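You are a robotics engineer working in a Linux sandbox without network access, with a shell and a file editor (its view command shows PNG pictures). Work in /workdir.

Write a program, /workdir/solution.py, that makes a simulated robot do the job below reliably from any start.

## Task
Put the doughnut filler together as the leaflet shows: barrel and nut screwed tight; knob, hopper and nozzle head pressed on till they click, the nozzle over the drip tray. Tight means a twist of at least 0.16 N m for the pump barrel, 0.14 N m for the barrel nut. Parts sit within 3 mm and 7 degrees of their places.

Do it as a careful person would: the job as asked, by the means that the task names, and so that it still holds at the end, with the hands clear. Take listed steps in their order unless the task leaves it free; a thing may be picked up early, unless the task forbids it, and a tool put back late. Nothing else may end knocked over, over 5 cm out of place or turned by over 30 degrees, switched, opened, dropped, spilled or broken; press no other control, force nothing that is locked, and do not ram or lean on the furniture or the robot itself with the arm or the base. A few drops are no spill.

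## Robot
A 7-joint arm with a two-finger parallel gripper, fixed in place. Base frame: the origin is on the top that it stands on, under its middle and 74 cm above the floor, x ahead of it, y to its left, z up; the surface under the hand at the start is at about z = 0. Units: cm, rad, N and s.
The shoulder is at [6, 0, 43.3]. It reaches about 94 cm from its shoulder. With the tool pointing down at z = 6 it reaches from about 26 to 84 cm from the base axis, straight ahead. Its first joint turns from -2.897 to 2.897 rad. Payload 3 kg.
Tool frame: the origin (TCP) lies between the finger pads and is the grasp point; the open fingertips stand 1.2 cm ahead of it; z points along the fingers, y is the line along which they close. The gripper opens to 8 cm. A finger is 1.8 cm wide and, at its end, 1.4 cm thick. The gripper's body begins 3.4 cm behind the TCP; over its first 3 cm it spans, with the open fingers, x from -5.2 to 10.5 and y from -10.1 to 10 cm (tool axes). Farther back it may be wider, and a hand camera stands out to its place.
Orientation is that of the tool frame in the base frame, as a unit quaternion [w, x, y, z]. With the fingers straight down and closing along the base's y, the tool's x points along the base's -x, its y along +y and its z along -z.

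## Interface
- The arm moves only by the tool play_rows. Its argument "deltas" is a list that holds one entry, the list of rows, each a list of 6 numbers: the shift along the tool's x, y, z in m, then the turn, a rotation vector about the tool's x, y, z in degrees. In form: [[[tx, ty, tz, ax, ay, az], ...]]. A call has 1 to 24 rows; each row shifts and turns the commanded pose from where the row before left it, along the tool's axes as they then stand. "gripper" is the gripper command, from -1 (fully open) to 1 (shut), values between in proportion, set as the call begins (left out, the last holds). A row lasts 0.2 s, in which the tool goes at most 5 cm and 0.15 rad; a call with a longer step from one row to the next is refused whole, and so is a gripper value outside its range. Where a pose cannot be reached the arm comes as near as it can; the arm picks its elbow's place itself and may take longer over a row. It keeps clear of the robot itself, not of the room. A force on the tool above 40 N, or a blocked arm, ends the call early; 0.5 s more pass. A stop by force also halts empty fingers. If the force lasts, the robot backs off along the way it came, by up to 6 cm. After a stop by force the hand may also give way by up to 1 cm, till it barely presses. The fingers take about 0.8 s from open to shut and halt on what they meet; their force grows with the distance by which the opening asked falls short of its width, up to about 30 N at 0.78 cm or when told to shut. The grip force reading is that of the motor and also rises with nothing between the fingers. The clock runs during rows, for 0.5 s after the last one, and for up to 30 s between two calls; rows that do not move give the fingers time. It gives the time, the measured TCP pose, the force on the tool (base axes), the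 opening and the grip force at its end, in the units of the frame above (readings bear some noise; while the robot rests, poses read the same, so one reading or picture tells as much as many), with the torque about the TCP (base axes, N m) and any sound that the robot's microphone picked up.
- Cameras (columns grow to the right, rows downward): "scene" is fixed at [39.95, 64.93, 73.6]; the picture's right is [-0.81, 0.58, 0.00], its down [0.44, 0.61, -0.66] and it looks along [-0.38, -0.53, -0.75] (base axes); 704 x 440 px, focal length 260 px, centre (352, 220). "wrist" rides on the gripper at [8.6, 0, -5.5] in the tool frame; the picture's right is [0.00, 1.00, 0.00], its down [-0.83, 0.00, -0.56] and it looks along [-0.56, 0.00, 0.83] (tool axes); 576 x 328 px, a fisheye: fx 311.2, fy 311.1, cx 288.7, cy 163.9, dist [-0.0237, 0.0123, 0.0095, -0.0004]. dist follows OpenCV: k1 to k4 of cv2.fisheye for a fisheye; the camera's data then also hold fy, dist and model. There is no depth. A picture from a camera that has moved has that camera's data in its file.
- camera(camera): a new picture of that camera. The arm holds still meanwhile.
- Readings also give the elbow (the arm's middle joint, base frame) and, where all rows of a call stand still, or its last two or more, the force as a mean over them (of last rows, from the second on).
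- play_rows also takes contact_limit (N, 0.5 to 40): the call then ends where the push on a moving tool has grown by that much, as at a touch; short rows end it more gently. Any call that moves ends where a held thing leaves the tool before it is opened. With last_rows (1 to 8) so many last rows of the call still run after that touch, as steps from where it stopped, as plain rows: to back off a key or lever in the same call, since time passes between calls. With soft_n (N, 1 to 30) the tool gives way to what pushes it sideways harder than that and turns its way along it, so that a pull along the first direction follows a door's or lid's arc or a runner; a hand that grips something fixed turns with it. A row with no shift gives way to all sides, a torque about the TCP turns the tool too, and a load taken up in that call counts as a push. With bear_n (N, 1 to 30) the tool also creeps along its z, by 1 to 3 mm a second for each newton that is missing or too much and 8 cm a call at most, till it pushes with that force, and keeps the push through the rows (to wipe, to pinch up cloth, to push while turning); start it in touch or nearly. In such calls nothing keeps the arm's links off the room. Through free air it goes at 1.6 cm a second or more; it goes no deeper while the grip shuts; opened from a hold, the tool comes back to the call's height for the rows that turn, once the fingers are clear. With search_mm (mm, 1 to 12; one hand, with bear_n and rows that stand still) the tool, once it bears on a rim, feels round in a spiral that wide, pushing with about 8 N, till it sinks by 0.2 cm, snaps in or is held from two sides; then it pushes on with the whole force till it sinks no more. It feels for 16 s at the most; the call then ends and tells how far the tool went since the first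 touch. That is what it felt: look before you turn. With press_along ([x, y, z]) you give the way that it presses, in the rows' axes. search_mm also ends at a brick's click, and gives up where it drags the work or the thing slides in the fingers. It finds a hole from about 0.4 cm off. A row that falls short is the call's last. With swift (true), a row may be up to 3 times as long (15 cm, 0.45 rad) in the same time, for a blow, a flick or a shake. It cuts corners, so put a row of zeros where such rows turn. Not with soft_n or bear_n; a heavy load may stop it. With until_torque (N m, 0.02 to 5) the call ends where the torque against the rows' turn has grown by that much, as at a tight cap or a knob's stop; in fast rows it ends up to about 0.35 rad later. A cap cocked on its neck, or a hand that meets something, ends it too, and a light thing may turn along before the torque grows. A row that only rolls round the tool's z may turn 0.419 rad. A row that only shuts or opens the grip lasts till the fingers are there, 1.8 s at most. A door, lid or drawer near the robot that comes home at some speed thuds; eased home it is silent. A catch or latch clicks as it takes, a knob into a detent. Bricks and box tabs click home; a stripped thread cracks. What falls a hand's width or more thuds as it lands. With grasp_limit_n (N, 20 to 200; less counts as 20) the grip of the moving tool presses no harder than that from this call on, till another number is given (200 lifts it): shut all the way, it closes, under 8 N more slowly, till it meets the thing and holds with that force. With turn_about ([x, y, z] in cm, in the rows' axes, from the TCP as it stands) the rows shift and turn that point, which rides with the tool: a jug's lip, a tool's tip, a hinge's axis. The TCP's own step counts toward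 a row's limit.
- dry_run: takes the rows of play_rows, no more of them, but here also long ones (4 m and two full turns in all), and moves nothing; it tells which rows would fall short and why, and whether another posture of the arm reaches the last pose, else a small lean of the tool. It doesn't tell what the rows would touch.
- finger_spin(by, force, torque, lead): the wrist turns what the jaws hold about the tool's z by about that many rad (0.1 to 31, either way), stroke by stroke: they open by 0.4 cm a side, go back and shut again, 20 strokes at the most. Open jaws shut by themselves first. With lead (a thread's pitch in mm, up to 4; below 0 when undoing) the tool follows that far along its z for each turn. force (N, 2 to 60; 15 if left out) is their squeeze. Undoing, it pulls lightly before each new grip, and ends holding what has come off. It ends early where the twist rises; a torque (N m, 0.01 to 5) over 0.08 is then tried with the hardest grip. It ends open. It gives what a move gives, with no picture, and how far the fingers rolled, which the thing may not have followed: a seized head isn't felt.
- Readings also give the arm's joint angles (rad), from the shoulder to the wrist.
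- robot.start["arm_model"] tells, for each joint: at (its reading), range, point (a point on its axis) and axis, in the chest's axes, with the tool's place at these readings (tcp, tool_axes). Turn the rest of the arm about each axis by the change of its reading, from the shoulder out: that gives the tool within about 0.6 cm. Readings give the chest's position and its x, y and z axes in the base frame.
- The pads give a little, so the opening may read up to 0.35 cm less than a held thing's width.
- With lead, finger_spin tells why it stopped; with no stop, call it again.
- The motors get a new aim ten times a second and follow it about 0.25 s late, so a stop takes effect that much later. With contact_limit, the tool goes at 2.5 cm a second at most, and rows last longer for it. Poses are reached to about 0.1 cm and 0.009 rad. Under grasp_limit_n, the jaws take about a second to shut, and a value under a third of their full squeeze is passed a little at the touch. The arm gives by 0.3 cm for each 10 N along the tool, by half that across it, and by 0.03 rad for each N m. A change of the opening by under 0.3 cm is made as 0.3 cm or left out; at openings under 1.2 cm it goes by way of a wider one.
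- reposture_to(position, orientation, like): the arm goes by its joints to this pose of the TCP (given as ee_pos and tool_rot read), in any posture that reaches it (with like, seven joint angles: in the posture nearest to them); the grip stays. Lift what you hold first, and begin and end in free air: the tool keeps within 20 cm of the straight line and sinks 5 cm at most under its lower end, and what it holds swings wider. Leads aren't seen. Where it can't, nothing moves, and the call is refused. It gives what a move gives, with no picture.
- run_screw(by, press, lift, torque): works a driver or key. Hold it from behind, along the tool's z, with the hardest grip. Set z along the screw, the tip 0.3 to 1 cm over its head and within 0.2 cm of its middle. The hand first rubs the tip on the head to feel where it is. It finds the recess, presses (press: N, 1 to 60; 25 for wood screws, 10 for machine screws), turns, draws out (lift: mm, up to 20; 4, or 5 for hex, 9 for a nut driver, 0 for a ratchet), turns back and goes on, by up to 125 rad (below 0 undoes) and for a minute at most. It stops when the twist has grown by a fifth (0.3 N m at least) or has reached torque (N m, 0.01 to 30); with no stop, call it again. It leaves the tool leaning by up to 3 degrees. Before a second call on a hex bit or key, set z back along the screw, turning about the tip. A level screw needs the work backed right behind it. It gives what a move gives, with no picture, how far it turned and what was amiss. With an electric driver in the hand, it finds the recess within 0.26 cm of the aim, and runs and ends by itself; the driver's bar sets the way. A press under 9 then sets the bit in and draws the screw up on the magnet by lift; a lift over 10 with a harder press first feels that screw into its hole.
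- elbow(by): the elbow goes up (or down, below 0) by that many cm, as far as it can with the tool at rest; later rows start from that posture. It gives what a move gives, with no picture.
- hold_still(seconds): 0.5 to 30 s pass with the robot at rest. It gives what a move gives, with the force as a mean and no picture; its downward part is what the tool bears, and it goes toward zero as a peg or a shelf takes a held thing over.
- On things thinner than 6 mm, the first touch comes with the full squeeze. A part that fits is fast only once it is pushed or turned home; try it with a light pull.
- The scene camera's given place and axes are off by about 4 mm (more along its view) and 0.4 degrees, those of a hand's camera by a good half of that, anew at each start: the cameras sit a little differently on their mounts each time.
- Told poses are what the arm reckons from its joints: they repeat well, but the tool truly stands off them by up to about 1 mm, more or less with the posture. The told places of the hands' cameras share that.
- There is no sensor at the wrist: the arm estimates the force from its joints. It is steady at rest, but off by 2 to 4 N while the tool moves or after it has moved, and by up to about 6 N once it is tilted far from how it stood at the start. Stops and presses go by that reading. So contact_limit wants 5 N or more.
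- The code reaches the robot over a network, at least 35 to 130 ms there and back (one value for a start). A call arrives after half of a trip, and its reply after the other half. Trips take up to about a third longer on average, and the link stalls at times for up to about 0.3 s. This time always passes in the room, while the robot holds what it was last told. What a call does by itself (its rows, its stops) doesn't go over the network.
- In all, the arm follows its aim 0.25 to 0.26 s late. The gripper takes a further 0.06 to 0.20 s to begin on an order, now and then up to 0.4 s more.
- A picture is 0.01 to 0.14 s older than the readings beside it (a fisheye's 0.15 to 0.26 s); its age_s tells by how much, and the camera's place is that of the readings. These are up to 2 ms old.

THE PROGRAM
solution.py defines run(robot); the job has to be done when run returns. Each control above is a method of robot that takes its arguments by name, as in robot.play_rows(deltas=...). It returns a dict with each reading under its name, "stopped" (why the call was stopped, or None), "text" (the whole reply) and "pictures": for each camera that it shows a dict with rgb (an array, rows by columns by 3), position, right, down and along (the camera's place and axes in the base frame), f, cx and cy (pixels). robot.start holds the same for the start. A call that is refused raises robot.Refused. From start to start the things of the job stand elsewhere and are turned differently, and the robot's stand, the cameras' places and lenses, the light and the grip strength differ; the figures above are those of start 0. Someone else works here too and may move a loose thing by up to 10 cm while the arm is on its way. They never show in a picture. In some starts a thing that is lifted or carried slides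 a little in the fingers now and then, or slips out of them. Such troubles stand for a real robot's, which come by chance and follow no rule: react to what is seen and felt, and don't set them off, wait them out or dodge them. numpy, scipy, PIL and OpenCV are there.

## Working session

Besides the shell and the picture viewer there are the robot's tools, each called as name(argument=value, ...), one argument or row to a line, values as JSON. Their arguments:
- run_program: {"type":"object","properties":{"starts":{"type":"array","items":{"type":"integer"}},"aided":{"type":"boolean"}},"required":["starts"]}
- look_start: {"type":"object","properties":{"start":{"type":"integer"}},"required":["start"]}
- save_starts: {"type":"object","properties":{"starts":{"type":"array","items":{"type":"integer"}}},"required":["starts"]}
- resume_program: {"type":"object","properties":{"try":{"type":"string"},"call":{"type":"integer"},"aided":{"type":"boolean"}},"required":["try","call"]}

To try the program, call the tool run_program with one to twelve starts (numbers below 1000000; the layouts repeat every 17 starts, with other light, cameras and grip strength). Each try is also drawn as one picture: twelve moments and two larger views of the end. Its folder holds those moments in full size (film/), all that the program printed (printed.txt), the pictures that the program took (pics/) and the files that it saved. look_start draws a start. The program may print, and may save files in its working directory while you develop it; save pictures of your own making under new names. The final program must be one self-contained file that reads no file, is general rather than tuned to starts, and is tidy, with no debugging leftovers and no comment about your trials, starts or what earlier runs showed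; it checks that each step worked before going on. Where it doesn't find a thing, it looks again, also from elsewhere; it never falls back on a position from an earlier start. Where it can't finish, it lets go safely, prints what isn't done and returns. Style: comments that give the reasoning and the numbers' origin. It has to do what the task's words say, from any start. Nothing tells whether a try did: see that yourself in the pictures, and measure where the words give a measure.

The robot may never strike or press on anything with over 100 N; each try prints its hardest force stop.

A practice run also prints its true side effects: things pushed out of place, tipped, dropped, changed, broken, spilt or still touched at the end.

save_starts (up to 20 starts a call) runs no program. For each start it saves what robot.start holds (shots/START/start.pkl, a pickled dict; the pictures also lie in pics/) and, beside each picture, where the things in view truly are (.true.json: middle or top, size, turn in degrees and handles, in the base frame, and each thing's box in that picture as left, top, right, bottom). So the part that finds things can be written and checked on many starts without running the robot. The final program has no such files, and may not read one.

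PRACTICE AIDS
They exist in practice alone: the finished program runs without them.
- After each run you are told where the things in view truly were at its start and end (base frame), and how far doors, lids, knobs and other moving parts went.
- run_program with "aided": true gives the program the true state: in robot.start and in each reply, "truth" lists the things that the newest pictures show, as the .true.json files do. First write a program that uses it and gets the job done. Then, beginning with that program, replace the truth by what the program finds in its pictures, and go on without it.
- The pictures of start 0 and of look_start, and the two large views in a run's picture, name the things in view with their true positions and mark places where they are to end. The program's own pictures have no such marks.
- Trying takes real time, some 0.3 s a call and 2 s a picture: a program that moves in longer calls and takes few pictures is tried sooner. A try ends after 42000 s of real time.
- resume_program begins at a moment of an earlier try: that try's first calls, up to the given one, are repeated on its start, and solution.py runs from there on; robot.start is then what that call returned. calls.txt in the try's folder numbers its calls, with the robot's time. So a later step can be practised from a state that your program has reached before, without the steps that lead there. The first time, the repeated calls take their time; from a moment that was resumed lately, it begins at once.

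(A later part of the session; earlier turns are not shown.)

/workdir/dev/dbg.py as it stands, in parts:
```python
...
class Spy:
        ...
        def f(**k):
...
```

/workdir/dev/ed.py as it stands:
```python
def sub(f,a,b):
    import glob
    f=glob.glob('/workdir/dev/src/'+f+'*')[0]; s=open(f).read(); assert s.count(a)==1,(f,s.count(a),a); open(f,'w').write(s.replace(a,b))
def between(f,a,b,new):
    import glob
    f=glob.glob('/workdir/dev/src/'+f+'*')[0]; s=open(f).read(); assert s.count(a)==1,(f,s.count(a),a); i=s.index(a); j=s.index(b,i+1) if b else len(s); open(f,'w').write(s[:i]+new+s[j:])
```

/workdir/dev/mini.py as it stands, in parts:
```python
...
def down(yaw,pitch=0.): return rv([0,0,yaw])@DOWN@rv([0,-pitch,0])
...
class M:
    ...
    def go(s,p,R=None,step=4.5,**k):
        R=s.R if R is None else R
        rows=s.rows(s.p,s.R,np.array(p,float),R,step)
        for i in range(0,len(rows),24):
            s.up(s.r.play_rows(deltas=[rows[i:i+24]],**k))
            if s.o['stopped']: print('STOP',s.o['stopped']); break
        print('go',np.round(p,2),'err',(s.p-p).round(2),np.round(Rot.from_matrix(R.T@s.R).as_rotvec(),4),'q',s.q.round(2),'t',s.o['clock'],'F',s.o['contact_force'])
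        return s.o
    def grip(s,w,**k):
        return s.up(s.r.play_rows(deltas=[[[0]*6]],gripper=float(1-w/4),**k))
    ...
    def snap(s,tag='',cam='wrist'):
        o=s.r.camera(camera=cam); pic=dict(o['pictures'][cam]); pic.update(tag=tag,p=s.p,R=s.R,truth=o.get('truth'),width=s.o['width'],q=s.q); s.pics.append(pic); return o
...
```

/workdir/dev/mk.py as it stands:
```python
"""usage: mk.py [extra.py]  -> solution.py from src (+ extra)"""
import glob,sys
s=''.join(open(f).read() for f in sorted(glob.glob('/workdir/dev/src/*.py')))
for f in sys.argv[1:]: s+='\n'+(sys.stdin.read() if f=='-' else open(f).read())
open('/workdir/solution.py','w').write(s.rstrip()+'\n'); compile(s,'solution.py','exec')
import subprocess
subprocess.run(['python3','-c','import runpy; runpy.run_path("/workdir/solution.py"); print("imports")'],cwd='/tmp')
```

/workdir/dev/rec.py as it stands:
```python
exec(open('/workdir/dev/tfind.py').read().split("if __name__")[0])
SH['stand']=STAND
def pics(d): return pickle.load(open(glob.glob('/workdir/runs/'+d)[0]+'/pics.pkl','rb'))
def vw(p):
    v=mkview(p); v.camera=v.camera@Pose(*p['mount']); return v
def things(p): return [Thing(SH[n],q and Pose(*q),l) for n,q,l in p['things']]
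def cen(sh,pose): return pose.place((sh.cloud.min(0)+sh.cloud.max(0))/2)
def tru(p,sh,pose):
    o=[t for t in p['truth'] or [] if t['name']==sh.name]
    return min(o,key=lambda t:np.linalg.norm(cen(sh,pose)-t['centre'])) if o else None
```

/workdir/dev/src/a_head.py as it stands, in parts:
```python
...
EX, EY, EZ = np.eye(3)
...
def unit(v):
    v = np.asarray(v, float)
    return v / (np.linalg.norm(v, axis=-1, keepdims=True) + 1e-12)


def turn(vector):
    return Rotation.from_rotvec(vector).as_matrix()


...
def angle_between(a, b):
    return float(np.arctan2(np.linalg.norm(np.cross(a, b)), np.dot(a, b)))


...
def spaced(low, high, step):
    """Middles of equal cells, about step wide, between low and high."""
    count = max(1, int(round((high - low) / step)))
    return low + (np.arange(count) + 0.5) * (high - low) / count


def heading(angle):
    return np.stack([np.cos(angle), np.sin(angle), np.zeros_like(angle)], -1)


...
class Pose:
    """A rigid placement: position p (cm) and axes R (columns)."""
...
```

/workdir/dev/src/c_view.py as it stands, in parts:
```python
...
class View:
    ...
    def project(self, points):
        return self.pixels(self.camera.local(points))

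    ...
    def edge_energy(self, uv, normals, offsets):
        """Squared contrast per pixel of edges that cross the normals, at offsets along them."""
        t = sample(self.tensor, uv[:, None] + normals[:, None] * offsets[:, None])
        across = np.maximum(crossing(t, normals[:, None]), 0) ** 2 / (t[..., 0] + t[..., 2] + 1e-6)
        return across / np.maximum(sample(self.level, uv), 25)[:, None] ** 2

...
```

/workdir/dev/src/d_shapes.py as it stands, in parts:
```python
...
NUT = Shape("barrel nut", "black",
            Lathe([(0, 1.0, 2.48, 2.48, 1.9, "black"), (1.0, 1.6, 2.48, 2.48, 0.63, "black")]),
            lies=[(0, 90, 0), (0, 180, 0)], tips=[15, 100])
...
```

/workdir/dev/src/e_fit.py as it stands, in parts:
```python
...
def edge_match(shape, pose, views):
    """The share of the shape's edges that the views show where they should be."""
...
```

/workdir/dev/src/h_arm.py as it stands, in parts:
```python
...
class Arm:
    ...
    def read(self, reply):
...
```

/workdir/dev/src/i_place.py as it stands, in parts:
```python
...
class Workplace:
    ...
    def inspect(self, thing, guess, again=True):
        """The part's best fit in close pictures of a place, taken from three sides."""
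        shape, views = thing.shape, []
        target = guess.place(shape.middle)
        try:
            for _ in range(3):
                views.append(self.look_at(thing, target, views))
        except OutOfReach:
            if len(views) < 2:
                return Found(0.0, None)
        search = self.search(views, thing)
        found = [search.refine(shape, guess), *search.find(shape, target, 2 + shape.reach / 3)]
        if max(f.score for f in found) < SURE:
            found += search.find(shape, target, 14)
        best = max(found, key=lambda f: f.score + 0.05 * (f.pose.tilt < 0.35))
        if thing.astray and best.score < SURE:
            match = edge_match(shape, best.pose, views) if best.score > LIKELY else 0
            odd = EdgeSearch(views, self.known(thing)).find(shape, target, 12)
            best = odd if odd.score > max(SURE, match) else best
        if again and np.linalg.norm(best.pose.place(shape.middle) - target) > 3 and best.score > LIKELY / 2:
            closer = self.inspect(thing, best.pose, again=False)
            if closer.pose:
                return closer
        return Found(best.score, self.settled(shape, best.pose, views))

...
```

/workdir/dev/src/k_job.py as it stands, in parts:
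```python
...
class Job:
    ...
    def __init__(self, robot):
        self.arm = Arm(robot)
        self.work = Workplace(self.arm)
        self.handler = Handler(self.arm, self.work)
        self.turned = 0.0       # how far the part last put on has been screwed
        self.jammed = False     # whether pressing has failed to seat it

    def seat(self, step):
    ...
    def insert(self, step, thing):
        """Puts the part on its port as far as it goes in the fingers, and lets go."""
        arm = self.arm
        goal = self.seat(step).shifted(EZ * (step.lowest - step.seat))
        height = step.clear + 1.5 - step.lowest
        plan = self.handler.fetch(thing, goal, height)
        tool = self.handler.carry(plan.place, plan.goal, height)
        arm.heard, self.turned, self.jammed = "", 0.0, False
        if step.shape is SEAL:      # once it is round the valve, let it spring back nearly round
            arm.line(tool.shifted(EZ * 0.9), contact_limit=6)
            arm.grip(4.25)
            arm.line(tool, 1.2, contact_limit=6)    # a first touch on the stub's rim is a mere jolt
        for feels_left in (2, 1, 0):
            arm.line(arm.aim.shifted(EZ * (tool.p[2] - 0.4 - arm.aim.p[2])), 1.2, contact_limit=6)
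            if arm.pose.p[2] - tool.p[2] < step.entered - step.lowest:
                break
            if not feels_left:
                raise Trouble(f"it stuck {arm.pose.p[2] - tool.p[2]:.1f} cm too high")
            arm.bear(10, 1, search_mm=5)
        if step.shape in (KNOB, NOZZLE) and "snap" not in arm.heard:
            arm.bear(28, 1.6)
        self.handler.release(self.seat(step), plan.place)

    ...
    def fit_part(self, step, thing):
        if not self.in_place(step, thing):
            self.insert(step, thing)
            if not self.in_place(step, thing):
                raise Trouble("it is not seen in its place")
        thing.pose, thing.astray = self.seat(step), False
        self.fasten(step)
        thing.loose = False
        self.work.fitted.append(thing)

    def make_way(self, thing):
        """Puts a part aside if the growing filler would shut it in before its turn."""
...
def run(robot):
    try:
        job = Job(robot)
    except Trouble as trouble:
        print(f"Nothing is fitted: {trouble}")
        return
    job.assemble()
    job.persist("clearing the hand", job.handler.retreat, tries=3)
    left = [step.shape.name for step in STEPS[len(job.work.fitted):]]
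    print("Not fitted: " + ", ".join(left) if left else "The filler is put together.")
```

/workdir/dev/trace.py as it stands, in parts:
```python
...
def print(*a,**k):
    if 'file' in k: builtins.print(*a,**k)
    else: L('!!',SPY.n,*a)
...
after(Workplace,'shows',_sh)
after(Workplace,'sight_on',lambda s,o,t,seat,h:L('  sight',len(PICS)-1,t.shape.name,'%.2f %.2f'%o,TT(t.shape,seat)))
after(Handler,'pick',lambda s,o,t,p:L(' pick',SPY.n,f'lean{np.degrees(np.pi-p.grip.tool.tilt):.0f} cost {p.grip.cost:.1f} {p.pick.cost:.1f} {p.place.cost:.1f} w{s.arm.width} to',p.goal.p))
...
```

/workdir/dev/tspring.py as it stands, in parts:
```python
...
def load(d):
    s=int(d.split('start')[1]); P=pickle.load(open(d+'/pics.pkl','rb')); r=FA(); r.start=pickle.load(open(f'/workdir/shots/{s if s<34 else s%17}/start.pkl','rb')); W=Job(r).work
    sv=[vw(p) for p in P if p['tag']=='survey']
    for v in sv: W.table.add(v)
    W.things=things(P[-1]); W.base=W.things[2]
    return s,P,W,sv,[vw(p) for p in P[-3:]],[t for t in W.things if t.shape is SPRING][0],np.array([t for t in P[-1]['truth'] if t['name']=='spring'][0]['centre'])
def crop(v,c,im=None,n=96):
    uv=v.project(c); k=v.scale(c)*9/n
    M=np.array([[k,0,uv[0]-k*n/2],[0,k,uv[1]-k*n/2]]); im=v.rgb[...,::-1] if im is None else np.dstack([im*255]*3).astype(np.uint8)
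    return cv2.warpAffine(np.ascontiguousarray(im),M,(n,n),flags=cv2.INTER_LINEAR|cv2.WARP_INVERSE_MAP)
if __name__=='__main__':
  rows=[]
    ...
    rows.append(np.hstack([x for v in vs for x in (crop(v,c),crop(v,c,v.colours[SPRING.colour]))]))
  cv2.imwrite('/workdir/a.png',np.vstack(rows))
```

```bash
cd /workdir; grep -h 'insp.*nut' runs/044_start?/log.txt | sed 's/  */ /g' | cut -c1-90; ./al 044_start3 200 204 | cut -c1-130; grep -h -E 'pick (120|142|167) ' runs/044_start5/log.txt
```

```text
 insp 48 21 barrel nut 0.64 [ 54.22 -13.05 1.3 ] err[ 0.01 -0.05 0. ] tilt0/0
 insp 54 24 barrel nut 0.63 [ 54.14 -13.06 1.3 ] err[-0.07 -0.06 0. ] tilt0/0
 insp 78 31 barrel nut 0.67 [ 39.92 -28.89 0.8 ] T-
 insp 84 34 barrel nut 0.67 [ 39.9 -28.87 0.8 ] T-
 insp 105 41 barrel nut 0.67 [ 54.11 -46.09 0.8 ] err[ 0. -0.08 0. ] tilt0/180
 insp 111 44 barrel nut 0.68 [ 54.08 -46.1 0.8 ] err[-0.02 -0.09 0. ] tilt0/180
 insp 49 21 barrel nut 0.66 [ 44.29 -20.9 1.3 ] err[-0.02 0. -0. ] tilt0/0
 insp 80 31 barrel nut 0.66 [ 43.06 -29.54 0.8 ] err[-0.05 -0.04 -0. ] tilt0/180
 insp 80 31 barrel nut 0.66 [ 43.06 -29.54 0.8 ] err[-0.05 -0.04 -0. ] tilt0/180
 insp 87 34 barrel nut 0.65 [ 43.11 -29.52 0.8 ] err[-0. -0.02 -0. ] tilt0/180
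 insp 111 41 barrel nut 0.60 [17.93 46.01 1.28] err[-0.06 0.11 -0.02] tilt179/180
 insp 132 48 barrel nut 0.61 [17.9 45.6 1.14] err[-0.09 0.1 -0.16] tilt178/180
 insp 158 55 barrel nut 0.68 [17.8 46.21 3.08] err[0. 0.01 0.09] tilt89/90
 insp 180 62 barrel nut 0.62 [18.26 46.13 1.3 ] err[-0.04 0.13 -0. ] tilt0/0
200 camera 73 
201 {'cl': 10} t423.6 p[37.37,-25.67,2.23] F[-0.6,-0.7,1.3] Mz-0.28 w5.64/0  
202 {'gripper': 1.0} t425.3 p[37.36,-25.66,2.19] F[-0.9,-0.1,1.1] Mz-0.29 w3.66/30  
203 camera 74 
204  t426.8 p[37.36,-25.7,9.58] F[0.2,0.8,-3.0] Mz-0.51 w0.0/20 stopped in row 5: the held thing left the tool 
 pick 120 lean180 cost 7.0 0.0 0.0 w4.79 to [18.   46.27  2.85]
 pick 142 lean143 cost 8.6 5.6 1.6 w4.9 to [18.   46.8   2.97]
 pick 167 lean35 cost 3.1 2.4 0.0 w4.9 to [18.   46.21  1.14]
```

```bash
cd /workdir; python3 dev/mk.py; cat > dev/tnut.py <<'E'
exec(open('/workdir/dev/tspring.py').read().split('if __name__')[0])
import os
if not os.path.exists('/workdir/dev/nut.pkl'):
    D=[]
    for d in ['044_start3','044_start5','042_start117','042_start104','042_start108','042_start114','042_start118','042_start115','042_start134']:
        P=pics(d); last=None
        for l in open(f'/workdir/runs/{d}/log.txt'):
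            if 'insp' in l and 'barrel nut' in l:
                i=int(l.split()[2]); c=np.array(l.split('[')[1].split(']')[0].split(),float); tl=l.strip().split('/')[-1] if 'tilt' in l else '180'
                if last is None or np.linalg.norm(c-last[0])>1 or tl!=last[1]:
                    if tl!='90' and float(l.split()[5])>.4: D.append((d,i,c,int(tl),[{k:v for k,v in p.items() if k!='truth'} for p in P[i-2:i+1]]))
                last=(c,tl)
    pickle.dump(D,open('/workdir/dev/nut.pkl','wb'))
D=pickle.load(open('/workdir/dev/nut.pkl','rb')); ims=[]
for d,i,c,tl,ps in sorted(D,key=lambda x:-x[3]):
    vs=[vw(p) for p in ps]; up=Pose(c-NUT.middle); dn=up@Pose(2*NUT.middle,turn(EY*np.pi)); out=[]
    for r in (.63,1.9):
        e=[]
        for v in vs:
            a=spaced(0,6.283,.1); pts=c+EZ*.8+heading(a)*r; uv=v.project(pts); n=unit(v.project(pts+.01*heading(a+np.pi/2))-uv)[:,::-1]*[1,-1]
            e.append(np.sqrt(v.edge_energy(uv,n,np.array([-1,0,1.])).max(1)).mean())
        out.append(np.mean(e))
    print(d[4:],i,tl,'%.2f %.2f'%(edge_match(NUT,up,vs),edge_match(NUT,dn,vs)),np.round(out,3))
    ims+=[np.clip(crop(v,c,n=110)[15:-15,15:-15]*2.2,0,255).astype(np.uint8) for v in vs[:1]]
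ims+=[0*ims[0]]*(-len(ims)%8)
cv2.imwrite('/workdir/a.png',np.vstack([np.hstack(ims[i:i+8]) for i in range(0,len(ims),8)]))
E
rm a.png; python3 dev/tnut.py
```

```text
imports
start3 31 180 0.87 0.95 [0.027 0.165]
start3 41 180 0.88 0.95 [0.032 0.181]
start5 31 180 0.88 0.97 [0.041 0.191]
start5 41 180 0.70 0.82 [0.028 0.19 ]
start3 21 0 0.79 0.48 [0.238 0.003]
start5 21 0 0.88 0.54 [0.2   0.006]
start5 62 0 0.86 0.53 [0.267 0.005]
start117 106 0 0.97 0.60 [0.25  0.003]
start104 132 0 0.76 0.46 [0.232 0.004]
start108 100 0 0.95 0.60 [0.207 0.005]
start114 145 0 0.97 0.60 [0.208 0.005]
start118 106 0 0.70 0.42 [0.253 0.003]
start115 136 0 0.96 0.59 [0.211 0.003]
start134 108 0 0.97 0.61 [0.249 0.005]
```

View /workdir/a.png

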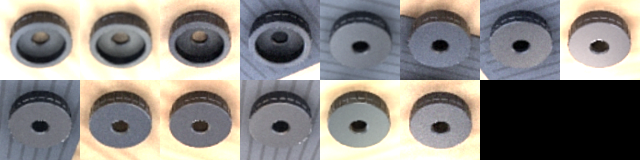

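```bash
cd /workdir; python3 - <<'E'
exec(open('dev/ed.py').read())
sub('i_place','''        best = max(found, key=lambda f: f.score + 0.05 * (f.pose.tilt < 0.35))
''','''        # In doubt a part is upright; but an upright nut's few edges also match one that is upside down.
        favoured = -EZ if shape is NUT else EZ
        best = max(found, key=lambda f: f.score + 0.05 * (angle_between(f.pose.axis, favoured) < 0.35))
''')
E
for a in "039_start102 516" "039_start113 483" "042_start114 653" "042_start117 526" "042_start117 581" "042_start114 257" "042_start114 342" "042_start114 370" "042_start115 82"; do set -- $a; echo $1 $(./al $1 $(($2-2)) $2 | grep -v camera | sed -E 's/ t[0-9.]+ / /; s/stopped in //; s/: the held.*//; s/F\[[^]]*\] //; s/\{.*\}//'); done; ./lf 042_start117 '/== .* hopper [0-9]/,/== .* nozzle/p' | grep -v shows | cut -c1-100 | uniq
```

```text
039_start102 514 p[30.02,53.56,10.69] Mz-0.03 w0.25/36 516 p[30.02,53.56,18.5] Mz-0.11 w0.0/25 row 4
039_start113 481 p[32.94,33.15,10.41] Mz0.23 w0.41/31 483 p[32.97,33.15,20.11] Mz0.08 w0.0/22 row 6
042_start114 652 p[-1.23,53.08,22.78] Mz-0.29 w0.37/0 653 repost p[-1.24,53.08,22.75] Mz-0.28 w0.0/29 the held thing left the tool
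042_start117 524 p[18.31,46.12,11.0] Mz0.36 w0.43/28 526 p[18.26,46.08,22.98] Mz0.01 w0.0/20 row 6
042_start117 579 p[24.21,46.03,3.43] Mz0.29 w4.22/28 581 p[24.18,45.94,9.83] Mz-0.01 w0.43/0 row 4
042_start114 255 p[41.94,-28.1,7.45] Mz-0.04 w3.74/37 257 p[41.9,-28.06,14.4] Mz-0.19 w0.0/13 row 4
042_start114 340 p[35.85,-14.04,8.66] Mz-0.13 w2.7/37 341 repost p[35.93,-14.03,13.76] Mz-0.1 w2.7/37 342 repost p[43.53,-5.34,15.7] Mz-0.09 w0.0/28 the held thing left the tool
042_start114 368 p[49.91,-14.72,2.36] Mz0.02 w1.04/37 370 p[49.89,-14.68,8.18] Mz-0.12 w0.0/29 row 3
042_start115 81 p[41.52,8.48,16.16] Mz0.07 w1.06/36 82 repost p[43.75,-7.33,16.17] Mz0.03 w0.0/28 the held thing left the tool
== 509 hopper 1002.0
 insp 517 143 hopper 0.61 [22.94 44.56 6.] err[0.03 0.06 0.] tilt0/0
!! 526 hopper: it slipped out of the fingers
== 532 hopper 1043.1
 insp 545 154 hopper 0.49 [27.11 49.12 3.96] err[0.11 0.02 0.06] tilt70/70
 insp 563 160 hopper 0.08 [23.04 27.25 3.26] err[-3.95 -21.85 -0.63] tilt68/70
 insp 571 163 hopper 0.00 [39.1 3.27 8.46] err[12.09 -45.83 4.56] tilt5/70
!! 581 hopper: it slipped out of the fingers
== 587 hopper 1232.0
 insp 600 174 hopper 0.50 [27.55 48. 3.89] err[0.05 0.1 -0.] tilt70/70
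 pick 609 lean90 cost 11.5 0.3 0.0 w4.19 to [30.58 52.48 1.96]
 hand 178 err[-0.03 0.04 -0.02] tilt70/70
 rel 614 [30.6 52.43 2.01] [0.7, 1.7, -0.5] snap
 insp 623 181 hopper 0.54 [28.79 47.56 4.01] err[0.09 -0.04 0.11] tilt70/70
 pick 633 lean30 cost 1.3 1.1 0.0 w0.33 to [29.98 16.03 6.3]
 hand 185 err[0.15 -0.05 0.14] tilt0/0
 rel 639 [30.08 16.05 6.39] [0.5, 0.3, 0.8] 
 sight 187 hopper 0.68 0.35 err[0.08 -0.07 -0.2] tilt0/0
 press 653 0.04 snap
== 653 nozzle head 1383.5
```

```bash
cd /workdir; python3 - <<'E'
exec(open('dev/ed.py').read())
sub('k_job','''        self.turned = 0.0       # how far the part last put on has been screwed
        self.jammed = False     # whether pressing has failed to seat it
''','''        self.start_afresh()

    def start_afresh(self):
        """Forgets what was heard and felt of the part last put on."""
        self.arm.heard = ""
        self.turned = 0.0       # how far it has been screwed
        self.jammed = False     # whether pressing has failed to seat it
''')
sub('k_job','''        arm.heard, self.turned, self.jammed = "", 0.0, False
''','''        self.start_afresh()
''')
sub('k_job','''        self.work.fitted.append(thing)
''','''        self.work.fitted.append(thing)
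        self.start_afresh()
''')
E
python3 dev/mk.py dev/dbg.py dev/trace.py; rm -f runs/042_start{104,108,114,115,117,118,134}/pics.pkl
```

```text
imports
```

run_program(
  starts=[106,109,110,111,112,123,129,131],
  aided=true,
)

```text
start 106: the program ran to its end; ended at 1188 s after 615 calls; force stops 0; side effects: none; picture: runs/045_start106/film.png
truly, at the start (base frame, cm): filler base middle [34.0, 9.1, 3.7], turned -41.0 degrees; valve middle [13.7, 51.7, 0.8], turned 46.0 degrees; seal ring middle [9.9, 25.5, 1.0], turned -45.0 degrees; valve middle [58.6, -4.6, 2.3], turned -163.0 degrees; seal ring middle [-2.9, 38.6, 0.5], turned 132.0 degrees; hopper lid middle [73.3, -12.4, 2.2], turned -156.0 degrees; spring middle [50.6, 16.9, 2.6], turned 22.0 degrees; piston middle [64.4, -7.4, 5.0], turned -162.0 degrees; dose ring middle [28.8, -17.7, 0.6], turned 10.0 degrees; hopper middle [25.2, 37.3, 6.0], turned -51.0 degrees; nozzle head middle [40.4, 23.5, 2.3], turned 59.0 degrees; pump barrel middle [54.7, 0.2, 2.5], turned 32.0 degrees; barrel nut middle [34.9, -26.3, 0.8], turned -86.0 degrees; pump knob middle [17.0, 43.3, 2.0], turned -170.0 degrees; drying mat middle [16.6, 32.2, 0.3], turned -45.0 degrees
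truly, at the end (base frame, cm): filler base middle [34.1, 9.1, 3.7], turned -41.0 degrees; seal ring middle [29.7, 17.5, 5.7], turned -116.0 degrees; seal ring middle [43.8, 5.3, 5.7], turned -180.0 degrees; hopper lid middle [29.8, 17.5, 18.1], turned 41.0 degrees; piston middle [37.8, 10.6, 16.0], turned -143.0 degrees; dose ring middle [37.8, 10.5, 14.9], turned 73.0 degrees; hopper middle [29.7, 17.5, 11.6], turned -108.0 degrees; nozzle head middle [41.9, 3.1, 8.4], turned -40.0 degrees; pump barrel middle [37.7, 10.5, 9.5], turned 167.0 degrees; barrel nut middle [37.7, 10.5, 13.5], turned -5.0 degrees; pump knob middle [37.8, 10.6, 21.0], turned 89.0 degrees; drying mat middle [16.6, 32.2, 0.3], turned -45.0 degrees

start 109: the program ran to its end; ended at 1077 s after 576 calls; force stops 0; side effects: none; picture: runs/045_start109/film.png
truly, at the start (base frame, cm): filler base middle [46.7, -1.4, 3.7], turned -45.0 degrees; valve middle [23.3, 43.0, 1.8], turned -143.0 degrees; seal ring middle [52.8, 13.2, 0.5], turned -85.0 degrees; valve middle [66.0, -32.5, 2.3], turned 9.0 degrees; seal ring middle [7.6, 30.7, 0.5], turned -137.0 degrees; hopper lid middle [76.5, -27.7, 2.2], turned 131.0 degrees; spring middle [60.6, 7.6, 2.6], turned -89.0 degrees; piston middle [55.2, -39.9, 4.5], turned -61.0 degrees; dose ring middle [37.6, -9.9, 0.6], turned -21.0 degrees; hopper middle [33.2, 23.0, 6.0], turned -27.0 degrees; nozzle head middle [57.2, 26.9, 2.3], turned -136.0 degrees; pump barrel middle [64.2, -9.6, 2.5], turned -122.0 degrees; barrel nut middle [66.0, -22.2, 1.3], turned -86.0 degrees; pump knob middle [38.8, 33.1, 1.5], turned 89.0 degrees
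truly, at the end (base frame, cm): filler base middle [46.7, -1.4, 3.7], turned -45.0 degrees; seal ring middle [56.2, -5.9, 5.7], turned -103.0 degrees; seal ring middle [43.0, 7.3, 5.7], turned 150.0 degrees; hopper lid middle [42.9, 7.2, 18.1], turned 85.0 degrees; spring middle [50.5, -0.2, 9.0], turned -59.0 degrees; piston middle [50.4, -0.2, 16.0], turned -31.0 degrees; dose ring middle [50.4, -0.2, 14.9], turned -67.0 degrees; hopper middle [42.9, 7.3, 11.6], turned -12.0 degrees; nozzle head middle [54.2, -7.9, 8.4], turned -43.0 degrees; pump barrel middle [50.4, -0.2, 9.5], turned -84.0 degrees; barrel nut middle [50.4, -0.2, 13.5], turned -121.0 degrees; pump knob middle [50.4, -0.2, 21.0], turned -149.0 degrees; drying mat middle [26.2, 19.4, 0.3], turned -48.0 degrees

start 110: the program ran to its end; ended at 994 s after 531 calls; force stops 0; side effects: none; picture: runs/045_start110/film.png
truly, at the start (base frame, cm): filler base middle [33.2, 7.5, 3.7], turned -47.0 degrees; valve middle [41.9, 25.4, 1.8], turned 17.0 degrees; seal ring middle [7.1, 25.4, 1.0], turned -39.0 degrees; valve middle [54.5, -22.9, 2.3], turned -65.0 degrees; seal ring middle [-2.9, 39.5, 0.5], turned 115.0 degrees; hopper lid middle [56.8, -5.7, 2.2], turned 30.0 degrees; spring middle [39.4, 30.3, 2.6], turned -170.0 degrees; piston middle [44.8, 21.7, 4.5], turned -16.0 degrees; dose ring middle [29.2, -16.2, 0.6], turned 125.0 degrees; hopper middle [12.8, 47.6, 6.0], turned -177.0 degrees; nozzle head middle [25.6, 38.6, 3.0], turned -16.0 degrees; pump barrel middle [50.7, 14.2, 2.0], turned 32.0 degrees; barrel nut middle [59.3, -19.4, 1.3], turned 125.0 degrees; pump knob middle [22.7, -4.2, 1.5], turned -162.0 degrees; leaflet middle [74.5,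 12.3, 13.3], turned -45.0 degrees; drying mat middle [58.6, -9.5, 0.3], turned -48.0 degrees
truly, at the end (base frame, cm): filler base middle [33.2, 7.5, 3.7], turned -47.0 degrees; seal ring middle [29.7, 16.3, 5.7], turned -117.0 degrees; seal ring middle [42.5, 2.8, 5.7], turned 67.0 degrees; hopper lid middle [29.6, 16.3, 18.1], turned 106.0 degrees; spring middle [37.0, 8.6, 9.0], turned 144.0 degrees; piston middle [36.9, 8.6, 16.0], turned -48.0 degrees; dose ring middle [36.9, 8.6, 14.9], turned -164.0 degrees; hopper middle [29.7, 16.3, 11.6], turned 77.0 degrees; nozzle head middle [40.4, 0.8, 8.5], turned -46.0 degrees; pump barrel middle [36.9, 8.6, 9.5], turned 28.0 degrees; barrel nut middle [36.9, 8.6, 13.5], turned 165.0 degrees; pump knob middle [36.9, 8.6, 21.0], turned -133.0 degrees; drying mat middle [13.1, 32.7, 0.3], turned -39.0 degrees

start 111: the program ran to its end; ended at 1053 s after 577 calls; force stops 0; side effects: none; picture: runs/045_start111/film.png
truly, at the start (base frame, cm): filler base middle [37.3, 32.4, 3.7], turned 2.0 degrees; valve middle [46.5, 46.2, 1.8], turned -11.0 degrees; seal ring middle [-0.6, 38.7, 1.0], turned 71.0 degrees; valve middle [51.3, 16.9, 1.8], turned -67.0 degrees; seal ring middle [-6.5, 30.3, 0.9], turned -11.0 degrees; hopper lid middle [78.7, 37.5, 2.2], turned 18.0 degrees; spring middle [61.4, 21.6, 3.1], turned 166.0 degrees; piston middle [76.1, 8.7, 4.5], turned 63.0 degrees; dose ring middle [68.2, 31.2, 1.1], turned -90.0 degrees; hopper middle [16.9, 50.3, 5.5], turned 166.0 degrees; nozzle head middle [19.6, 62.9, 2.3], turned -123.0 degrees; pump barrel middle [64.4, 40.1, 2.5], turned 135.0 degrees; barrel nut middle [66.2, 12.1, 0.8], turned 167.0 degrees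; pump knob middle [28.2, 48.9, 1.5], turned -91.0 degrees
truly, at the end (base frame, cm): filler base middle [37.3, 32.4, 3.7], turned 2.0 degrees; seal ring middle [28.4, 35.7, 5.7], turned -166.0 degrees; seal ring middle [47.1, 36.3, 5.7], turned -28.0 degrees; hopper lid middle [28.5, 35.6, 18.1], turned -145.0 degrees; spring middle [39.2, 36.1, 9.0], turned -28.0 degrees; piston middle [39.1, 36.0, 16.0], turned 155.0 degrees; dose ring middle [39.1, 35.9, 14.9], turned 18.0 degrees; hopper middle [28.4, 35.6, 11.6], turned -12.0 degrees; nozzle head middle [47.2, 33.5, 8.7], turned 2.0 degrees; pump barrel middle [39.0, 35.9, 9.5], turned 108.0 degrees; barrel nut middle [39.0, 35.9, 13.5], turned 163.0 degrees; pump knob middle [39.1, 36.0, 21.0], turned 122.0 degrees; drying mat middle [6.0, 28.3, 0.3], turned -7.0 degrees; leaflet middle [60.9, 60.1, 13.3], turned 1.0 degrees

start 112: the program ran to its end; ended at 1197 s after 609 calls; force stops 0; side effects: none; picture: runs/045_start112/film.png
truly, at the start (base frame, cm): filler base middle [40.7, -1.8, 3.7], turned -48.0 degrees; valve middle [17.0, 33.7, 2.3], turned -49.0 degrees; seal ring middle [21.8, 21.5, 1.0], turned -24.0 degrees; valve middle [64.6, -31.9, 2.3], turned -85.0 degrees; seal ring middle [8.9, 35.5, 0.5], turned 114.0 degrees; hopper lid middle [74.8, -15.6, 2.2], turned -133.0 degrees; spring middle [68.0, -29.2, 3.1], turned -63.0 degrees; piston middle [58.6, -27.6, 5.0], turned 139.0 degrees; dose ring middle [52.6, -16.0, 1.1], turned 84.0 degrees; hopper middle [24.7, 42.6, 6.0], turned 139.0 degrees; nozzle head middle [45.8, 21.1, 2.3], turned -43.0 degrees; pump barrel middle [80.7, -29.8, 2.0], turned -45.0 degrees; barrel nut middle [70.1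, -39.2, 0.8], turned 24.0 degrees; pump knob middle [42.0, 32.3, 1.7], turned -125.0 degrees; drying mat middle [63.8, -18.9, 0.3], turned -47.0 degrees
truly, at the end (base frame, cm): filler base middle [40.7, -1.8, 3.7], turned -48.0 degrees; seal ring middle [37.4, 7.0, 5.7], turned -72.0 degrees; seal ring middle [50.0, -6.7, 5.7], turned 116.0 degrees; hopper lid middle [37.3, 7.1, 18.1], turned 58.0 degrees; spring middle [44.4, -0.9, 9.0], turned 101.0 degrees; piston middle [44.5, -0.8, 16.0], turned -71.0 degrees; dose ring middle [44.5, -0.8, 14.9], turned 155.0 degrees; hopper middle [37.4, 7.0, 11.6], turned -104.0 degrees; nozzle head middle [47.9, -8.7, 8.4], turned -45.0 degrees; pump barrel middle [44.5, -0.8, 9.5], turned -176.0 degrees; barrel nut middle [44.5, -0.8, 13.5], turned -51.0 degrees; pump knob middle [44.5, -0.8, 21.0], turned 61.0 degrees; drying mat middle [25.6, 30.2, 0.3], turned -24.0 degrees

start 123: the program ran to its end; ended at 1508 s after 798 calls; force stops 0; side effects: none; picture: runs/045_start123/film.png
truly, at the start (base frame, cm): filler base middle [34.0, 9.1, 3.7], turned -41.0 degrees; valve middle [13.7, 51.7, 0.8], turned 46.0 degrees; seal ring middle [9.9, 25.5, 1.0], turned -45.0 degrees; valve middle [58.6, -4.6, 2.3], turned -163.0 degrees; seal ring middle [-2.9, 38.6, 0.5], turned 132.0 degrees; hopper lid middle [73.3, -12.4, 2.2], turned -156.0 degrees; spring middle [50.6, 16.9, 2.6], turned 22.0 degrees; piston middle [64.4, -7.4, 5.0], turned -162.0 degrees; dose ring middle [28.8, -17.7, 0.6], turned 10.0 degrees; hopper middle [25.2, 37.3, 6.0], turned -51.0 degrees; nozzle head middle [40.4, 23.5, 2.3], turned 59.0 degrees; pump barrel middle [54.7, 0.2, 2.5], turned 32.0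 degrees; barrel nut middle [34.9, -26.3, 0.8], turned -86.0 degrees; pump knob middle [17.0, 43.3, 2.0], turned -170.0 degrees; drying mat middle [59.0, -10.3, 0.3], turned -45.0 degrees
truly, at the end (base frame, cm): filler base middle [34.0, 9.1, 3.7], turned -41.0 degrees; hopper lid middle [29.8, 17.5, 18.1], turned 32.0 degrees; piston middle [37.7, 10.5, 16.0], turned -144.0 degrees; dose ring middle [37.7, 10.6, 14.9], turned 68.0 degrees; hopper middle [29.7, 17.5, 11.6], turned -107.0 degrees; nozzle head middle [41.9, 3.1, 8.4], turned -39.0 degrees; pump barrel middle [37.7, 10.5, 9.5], turned -180.0 degrees; barrel nut middle [37.7, 10.5, 13.5], turned -36.0 degrees; pump knob middle [37.7, 10.5, 21.0], turned 119.0 degrees; drying mat middle [16.6, 32.2, 0.3], turned -45.0 degrees

start 129: the program ran to its end; ended at 1341 s after 666 calls; force stops 1, the hardest at 40 N; side effects: none; picture: runs/045_start129/film.png
truly, at the start (base frame, cm): filler base middle [40.7, -1.8, 3.7], turned -48.0 degrees; valve middle [17.0, 33.7, 2.3], turned -49.0 degrees; seal ring middle [21.8, 21.5, 1.0], turned -24.0 degrees; valve middle [64.6, -31.9, 2.3], turned -85.0 degrees; seal ring middle [8.9, 35.5, 0.5], turned 114.0 degrees; hopper lid middle [74.8, -15.6, 2.2], turned -133.0 degrees; spring middle [68.0, -29.2, 3.1], turned -63.0 degrees; piston middle [58.6, -27.6, 5.0], turned 139.0 degrees; dose ring middle [52.6, -16.0, 1.1], turned 84.0 degrees; hopper middle [24.7, 42.6, 6.0], turned 139.0 degrees; nozzle head middle [45.8, 21.1, 2.3], turned -43.0 degrees; pump barrel middle [80.7, -29.8, 2.0], turned -45.0 degrees; barrel nut middle [70.1, -39.2, 0.8], turned 24.0 degrees; pump knob middle [42.0, 32.3, 1.7], turned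 -125.0 degrees; drying mat middle [63.8, -18.9, 0.3], turned -47.0 degrees
truly, at the end (base frame, cm): filler base middle [40.7, -1.8, 3.7], turned -48.0 degrees; seal ring middle [37.4, 7.0, 5.7], turned 78.0 degrees; seal ring middle [49.9, -6.8, 5.7], turned 41.0 degrees; hopper lid middle [37.4, 7.0, 18.1], turned 59.0 degrees; spring middle [44.7, -0.7, 9.0], turned 100.0 degrees; piston middle [44.5, -0.8, 16.0], turned -74.0 degrees; dose ring middle [44.5, -0.8, 14.9], turned 156.0 degrees; hopper middle [37.4, 7.0, 11.6], turned 47.0 degrees; nozzle head middle [47.9, -8.7, 8.5], turned -45.0 degrees; pump barrel middle [44.5, -0.8, 9.5], turned 125.0 degrees; barrel nut middle [44.5, -0.8, 13.5], turned -55.0 degrees; pump knob middle [44.5, -0.8, 21.0], turned 76.0 degrees; drying mat middle [25.6, 30.2, 0.3], turned -24.0 degrees

start 131: the program ran to its end; ended at 1253 s after 653 calls; force stops 0; side effects: none; picture: runs/045_start131/film.png
truly, at the start (base frame, cm): filler base middle [28.2, 17.7, 3.7], turned -44.0 degrees; valve middle [22.9, 35.6, 0.8], turned -124.0 degrees; seal ring middle [12.4, 30.8, 1.0], turned 136.0 degrees; valve middle [29.5, -19.8, 1.8], turned -84.0 degrees; seal ring middle [-9.2, 37.8, 1.0], turned 159.0 degrees; hopper lid middle [68.1, -6.0, 2.1], turned -149.0 degrees; spring middle [43.0, 5.2, 3.1], turned 45.0 degrees; piston middle [33.5, -16.3, 1.1], turned -166.0 degrees; dose ring middle [52.5, 11.7, 1.1], turned -172.0 degrees; hopper middle [3.0, 50.5, 6.0], turned 166.0 degrees; nozzle head middle [16.6, 46.1, 2.2], turned 106.0 degrees; pump barrel middle [20.2, -9.2, 2.0], turned 158.0 degrees; barrel nut middle [60.9, -21.8, 0.8], turned -123.0 degrees; pump knob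 middle [31.4, 38.3, 1.5], turned 153.0 degrees; leaflet middle [67.4, 19.4, 13.3], turned -45.0 degrees; drying mat middle [52.0, -3.2, 0.3], turned -45.0 degrees
truly, at the end (base frame, cm): filler base middle [28.2, 17.8, 3.7], turned -44.0 degrees; seal ring middle [24.3, 26.5, 5.7], turned 76.0 degrees; seal ring middle [37.8, 13.5, 5.7], turned 116.0 degrees; hopper lid middle [24.3, 26.4, 18.1], turned -111.0 degrees; spring middle [31.9, 19.0, 9.0], turned 76.0 degrees; piston middle [32.0, 19.0, 16.0], turned 60.0 degrees; dose ring middle [32.0, 19.1, 14.9], turned 9.0 degrees; hopper middle [24.3, 26.4, 11.6], turned -162.0 degrees; nozzle head middle [35.8, 11.4, 8.4], turned -43.0 degrees; pump barrel middle [31.9, 19.0, 9.5], turned 68.0 degrees; barrel nut middle [31.9, 19.0, 13.5], turned -122.0 degrees; pump knob middle [32.0, 19.0, 21.0], turned 124.0 degrees; drying mat middle [3.7, 35.6, 0.3], turned -36.0 degrees
```

```bash
cd /workdir; ./sm 045 | sed 's/feel [^|]*|//g; s/The filler is put together/OK/'
```

```text
045_start106: !! 342 barrel nut: it is no longer where it was seen|!! 614 OK.|END 13 614 1188.0|
045_start109: !! 173 pump barrel: it is no longer where it was seen|!! 301 barrel nut: it is no longer where it was seen|!! 575 OK.|END 13 575 1077.2|
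045_start110: !! 527 OK.|END 13 527 994.4|
045_start111: !! 577 OK.|END 13 577 1053.0|
045_start112: !! 144 seal ring: it is no longer where it was seen|!! 317 piston: it slipped out of the fingers|!! 609 OK.|END 13 609 1197.0|
045_start123: !! 761 hopper lid: it slipped out of the fingers|!! 797 OK.|END 13 797 1508.4|
045_start129: !! 87 valve: the hand did not get down to it|!! 104 valve: the hand did not get down to it|!! 665 OK.|END 13 665 1341.0|
045_start131: !! 323 piston: it stuck 2.2 cm too high|!! 650 OK.|END 13 650 1253.1|
```

```bash
cd /workdir; ./lf 045_start111 '/== .* nozzle/,/== .* lid/p' | grep -v shows; n=$(grep -A12 '== .* nozzle' runs/045_start111/log.txt | awk '/ rel /{print $2}' | head -1); ./al 045_start111 $((n-2)) $((n+2)) | cut -c1-190; for s in 045_start1{06,09,10,12,23,29,31} 042_start1{04,08,14,15,17,18,34}; do grep -B1 'sight.*nozzle' runs/$s/log.txt | tr -d '[]\n' | awk '{printf "%s %s %s %s | ",$5,$9,$(NF-5),$(NF-4)}'; done; echo; ./lf 045_start129 '/== .* valve/,/== .* seal/p' | grep -v shows | head -12;  ./al 045_start129 85 88 | cut -c1-190
```

```text
== 520 nozzle head 962.3
 insp 527 138 nozzle head 0.54 [21.84 61.46 2.3] err[-0.16 0.12 0.] tilt0/0
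 pick 536 lean10 cost 0.4 0.0 0.4 w4.3 to [46.97 36.3 6.8]
 hand 142 err[-0.15 0.02 -0.03] tilt0/0
 rel 543 [47.1 36.4 6.23] [-6.4, -5.9, 24.3] snap
 sight 144 nozzle head 0.74 0.15 err[-0.13 -0.06 -0.3] tilt0/4
== 549 hopper lid 1008.8
541  t995.7 p[47.02,36.28,13.73] F[0.2,-1.6,-2.9] Mz-0.01 w4.3/29  
542 {'cl': 6} t999.5 p[47.01,36.28,10.33] F[1.5,0.7,-4.8] Mz0.13 w4.3/29 stopped in row 16: touch 
543 {'bear_n': 28,'press_along': [0.17217999835950454,0.0019926017657332373,0.9850634891737304]} t1001.7 p[47.11,36.43,9.61] F[-6.4,-5.9,24.3] Mz0.02 w4.3/29  {'heard': 'snap'}
544 {'gripper': -0.3500000000000001} t1003.5 p[47.11,36.43,9.62] F[-0.4,-0.9,-0.7] Mz0.02 w5.41/0  
545  t1004.8 p[47.07,36.35,14.61] F[0.1,-1.5,-1.1] Mz-0.12 w5.41/0  
6.09 snap 0.81 0.11 | 6.1 snap 0.81 0.22 | 6.23 snap 0.18 err | 6.14 snap 0.81 0.17 | 6.1 snap 0.79 0.12 | 6.1 snap 0.79 0.20 | 6.15 snap 0.83 0.21 | 6.16 snap 0.82 0.25 | 6.11 snap 0.19 err | 6.23 snap 0.77 0.11 | 6.16 snap 0.08 err | 6.12 snap 0.20 err | 6.23 snap 0.11 err | 6.14 snap 0.82 0.21 | 
== 46 valve 76.4
 insp 53 23 valve 0.86 [64.57 -31.8 2.3] err[-0.03 0.1 0.] tilt0/0
 pick 62 lean10 cost 0.4 0.6 0.4 w1.08 to [37.41 7.03 5.2]
 hand 27 err[-0.02 0.11 -0.01] tilt0/0
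 feel 67 [37.49, 7.16, 9.0] [-0.01, 0.12, 0.0]
 rel 68 [37.36 7.19 5.18] [-2.3, -0.1, 0.5] 
 sight 29 valve 0.70 0.07 err[0. -0.06 -0.] tilt0/0
== 74 valve 135.1
 insp 81 32 valve 0.86 [16.98 33.68 2.3] err[-0.03 -0.02 0.] tilt0/0
!! 87 valve: the hand did not get down to it
== 93 valve 170.8
 insp 100 39 valve 0.87 [16.98 33.68 2.3] err[-0.02 -0.02 0.] tilt0/0
85 {'cl': 10} t159.2 p[16.99,33.65,7.18] F[-2.3,0.4,1.0] Mz0.16 w2.97/0  
86 camera 34 
87 {'cl': 10} t160.5 p[16.99,33.64,6.88] F[-1.5,0.5,0.3] Mz0.06 w2.97/0 stopped in row 1: touch 
88 {'gripper': -0.01750000000000007} t161.8 p[17.04,33.66,6.98] F[-1.5,0.1,0.0] Mz0.0 w4.08/0  
```

```bash
cd /workdir; ./lf 045_start129 '/!! 104/,/== .* seal/p' | head -16 | cut -c1-100; grep -h 'passed its limit' runs/045_start129/all.txt | cut -c1-150; cat > /tmp/x.py <<'E'
def run(robot):
    m=M(robot); T=lambda: print([(t['centre'],t['tilt']) for t in m.snap()['truth'] if 'nozzle' in t['name']])
    m.go([47.05,36.3,18],down(0.)); T(); m.grip(0); m.go([47.05,36.3,13]); m.go([47.05,36.3,11.1],step=.16,contact_limit=28); m.go([47.05,36.3,14],step=.4); m.grip(7); m.go([47.05,36.3,18]); T()
E
cat dev/mini.py /tmp/x.py > solution.py; grep '^545 ' runs/045_start111/all.txt | sed 's/.* q //'; sed -n 544,547p runs/045_start111/calls.txt | cut -c1-100
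```

```text
!! 104 valve: the hand did not get down to it
 shows 42 filler base True 0.84 0.04 err[-0.1 0.11 0.4] tilt0/0
 shows 43 hopper False 0.07 0.61 err[1.46 6.06 0.15] tilt0/0
 insp 130 49 hopper 0.62 [23.31 36.64 6.] err[0.01 0.04 0.] tilt0/0
 insp 130 49 hopper 0.62 [23.31 36.64 6.] err[0.01 0.04 0.] tilt0/0
 shows 50 seal True 0.99 0.20 err[0.03 0.01 0.26] tilt1/0
 shows 51 seal True 0.99 0.02 err[-0.04 0.07 0.01] tilt3/0
 shows 52 valve True 0.89 0.05 err[-0.02 -0.02 0.] tilt0/0
== 139 valve 246.7
 insp 146 55 valve 0.88 [17.01 33.7 2.3] err[0. 0. 0.] tilt0/0
 shows 56 valve True 0.77 0.05 err[0. 0. 0.] tilt0/0
 shows 57 valve True 0.56 0.14 err[0. 0. 0.] tilt0/0
 pick 156 lean30 cost 1.3 2.6 0.0 w1.08 to [42. -30. 0.]
 hand 59 err[-0.07 0.03 -0.06] tilt0/1
 rel 163 [42.06 -30.08 0.01] [-1.1, 2.3, 1.3] 
 insp 171 62 valve 0.80 [42.06 -30.08 1.8] err[-0.05 0.02 0.] tilt0/0
104 play_r {'contact_limit': 10} t193.7 p[17.03, 33.66, 7.99] F[-1.5, -1.5, 2.3] Mz0.07 w2.97/0 stopped in row 5: the force on the tool passed its lim
[ 0.62  0.56  0.11  2.07 -0.13  0.7  -3.18]
544 1003.5 s play_rows
545 1004.8 s play_rows
546 1006.2 s reposture_to
547 1006.3 s camera
```

resume_program(
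  try="045_start111",
  call=545,
  aided=true,
)

```text
start 111: the program ran to its end; ended at 1017 s after 9 calls; force stops 1, the hardest at 43 N; side effects: none; picture: runs/046_start111/film.png
truly, at the start (base frame, cm): filler base middle [37.3, 32.4, 3.7], turned 2.0 degrees; valve middle [46.5, 46.2, 1.8], turned -11.0 degrees; seal ring middle [-0.6, 38.7, 1.0], turned 71.0 degrees; valve middle [51.3, 16.9, 1.8], turned -67.0 degrees; seal ring middle [-6.5, 30.3, 0.9], turned -11.0 degrees; hopper lid middle [78.7, 37.5, 2.2], turned 18.0 degrees; spring middle [61.4, 21.6, 3.1], turned 166.0 degrees; piston middle [76.1, 8.7, 4.5], turned 63.0 degrees; dose ring middle [68.2, 31.2, 1.1], turned -90.0 degrees; hopper middle [16.9, 50.3, 5.5], turned 166.0 degrees; nozzle head middle [19.6, 62.9, 2.3], turned -123.0 degrees; pump barrel middle [64.4, 40.1, 2.5], turned 135.0 degrees; barrel nut middle [66.2, 12.1, 0.8], turned 167.0 degrees; pump knob middle [28.2, 48.9, 1.5], turned -91.0 degrees
truly, at the end (base frame, cm): filler base middle [38.4, 30.0, 3.7], turned -8.0 degrees; seal ring middle [30.1, 34.8, 5.7], turned -176.0 degrees; valve middle [30.1, 34.8, 7.0], turned -61.0 degrees; seal ring middle [48.7, 32.2, 5.7], turned -38.0 degrees; hopper lid middle [78.7, 37.5, 2.2], turned 18.0 degrees; spring middle [40.7, 33.1, 9.0], turned -38.0 degrees; piston middle [40.6, 33.2, 16.0], turned 142.0 degrees; dose ring middle [40.6, 33.3, 14.9], turned 8.0 degrees; hopper middle [30.1, 34.7, 11.6], turned -22.0 degrees; nozzle head middle [48.2, 29.4, 8.5], turned -8.0 degrees; pump barrel middle [40.6, 33.3, 9.5], turned 98.0 degrees; barrel nut middle [40.6, 33.3, 13.5], turned 153.0 degrees; pump knob middle [11.4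, 7.1, 1.7], turned -142.0 degrees; drying mat middle [68.3, 34.9, 0.3], turned 0.0 degrees; leaflet middle [60.9, 60.1, 13.3], turned 1.0 degrees
go [47.05 36.3  18.  ] err [-0.65  0.74 -0.94] [ 0.1356 -0.0636  1.159 ] q [-0.44  1.41  1.4   2.02 -1.48  1.48 -3.57] t 1007.4 F [-16.6, 18.5, 9.5]
[([47.3, 31.5, 10.1], 10)]
go [47.05 36.3  13.  ] err [-0.32  0.57  2.87] [ 0.0125 -0.0062 -0.005 ] q [-0.45  1.51  1.42  2.   -1.56  1.56 -3.58] t 1009.4 F [-12.0, 19.8, 14.7]
STOP stopped in row 20: the force on the tool passed its limit at 43 N (the readings are from after the stop); the commanded pose is now the measured one
go [47.05 36.3  11.1 ] err [0.46 1.26 2.8 ] [ 0.0421 -0.023   0.0539] q [-0.37  1.45  1.34  1.92 -1.48  1.51 -3.56] t 1013.8 F [9.2, 19.1, -4.8]
go [47.05 36.3  14.  ] err [-0.24  0.34  0.32] [ 0.0042  0.0032 -0.0106] q [-0.41  1.44  1.35  1.96 -1.47  1.5  -3.56] t 1015.2 F [3.7, 24.0, 1.5]
go [47.05 36.3  18.  ] err [-0.05 -0.82 -0.43] [-0.0192  0.0163 -0.0381] q [-0.48  1.41  1.41  2.02 -1.45  1.51 -3.6 ] t 1017.4 F [-0.3, -0.1, -1.6]
[([48.2, 29.4, 8.5], 2)]
```

```bash
cd /workdir; cat $(ls -d runs/* | tail -1)/printed.txt | sed 's/ \[[^]]*\] q .* F/ F/' | cut -c1-120
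```

```text
go [47.05 36.3  18.  ] err [-0.65  0.74 -0.94] F [-16.6, 18.5, 9.5]
[([47.3, 31.5, 10.1], 10)]
go [47.05 36.3  13.  ] err [-0.32  0.57  2.87] F [-12.0, 19.8, 14.7]
STOP stopped in row 20: the force on the tool passed its limit at 43 N (the readings are from after the stop); the comma
go [47.05 36.3  11.1 ] err [0.46 1.26 2.8 ] F [9.2, 19.1, -4.8]
go [47.05 36.3  14.  ] err [-0.24  0.34  0.32] F [3.7, 24.0, 1.5]
go [47.05 36.3  18.  ] err [-0.05 -0.82 -0.43] F [-0.3, -0.1, -1.6]
[([48.2, 29.4, 8.5], 2)]
```

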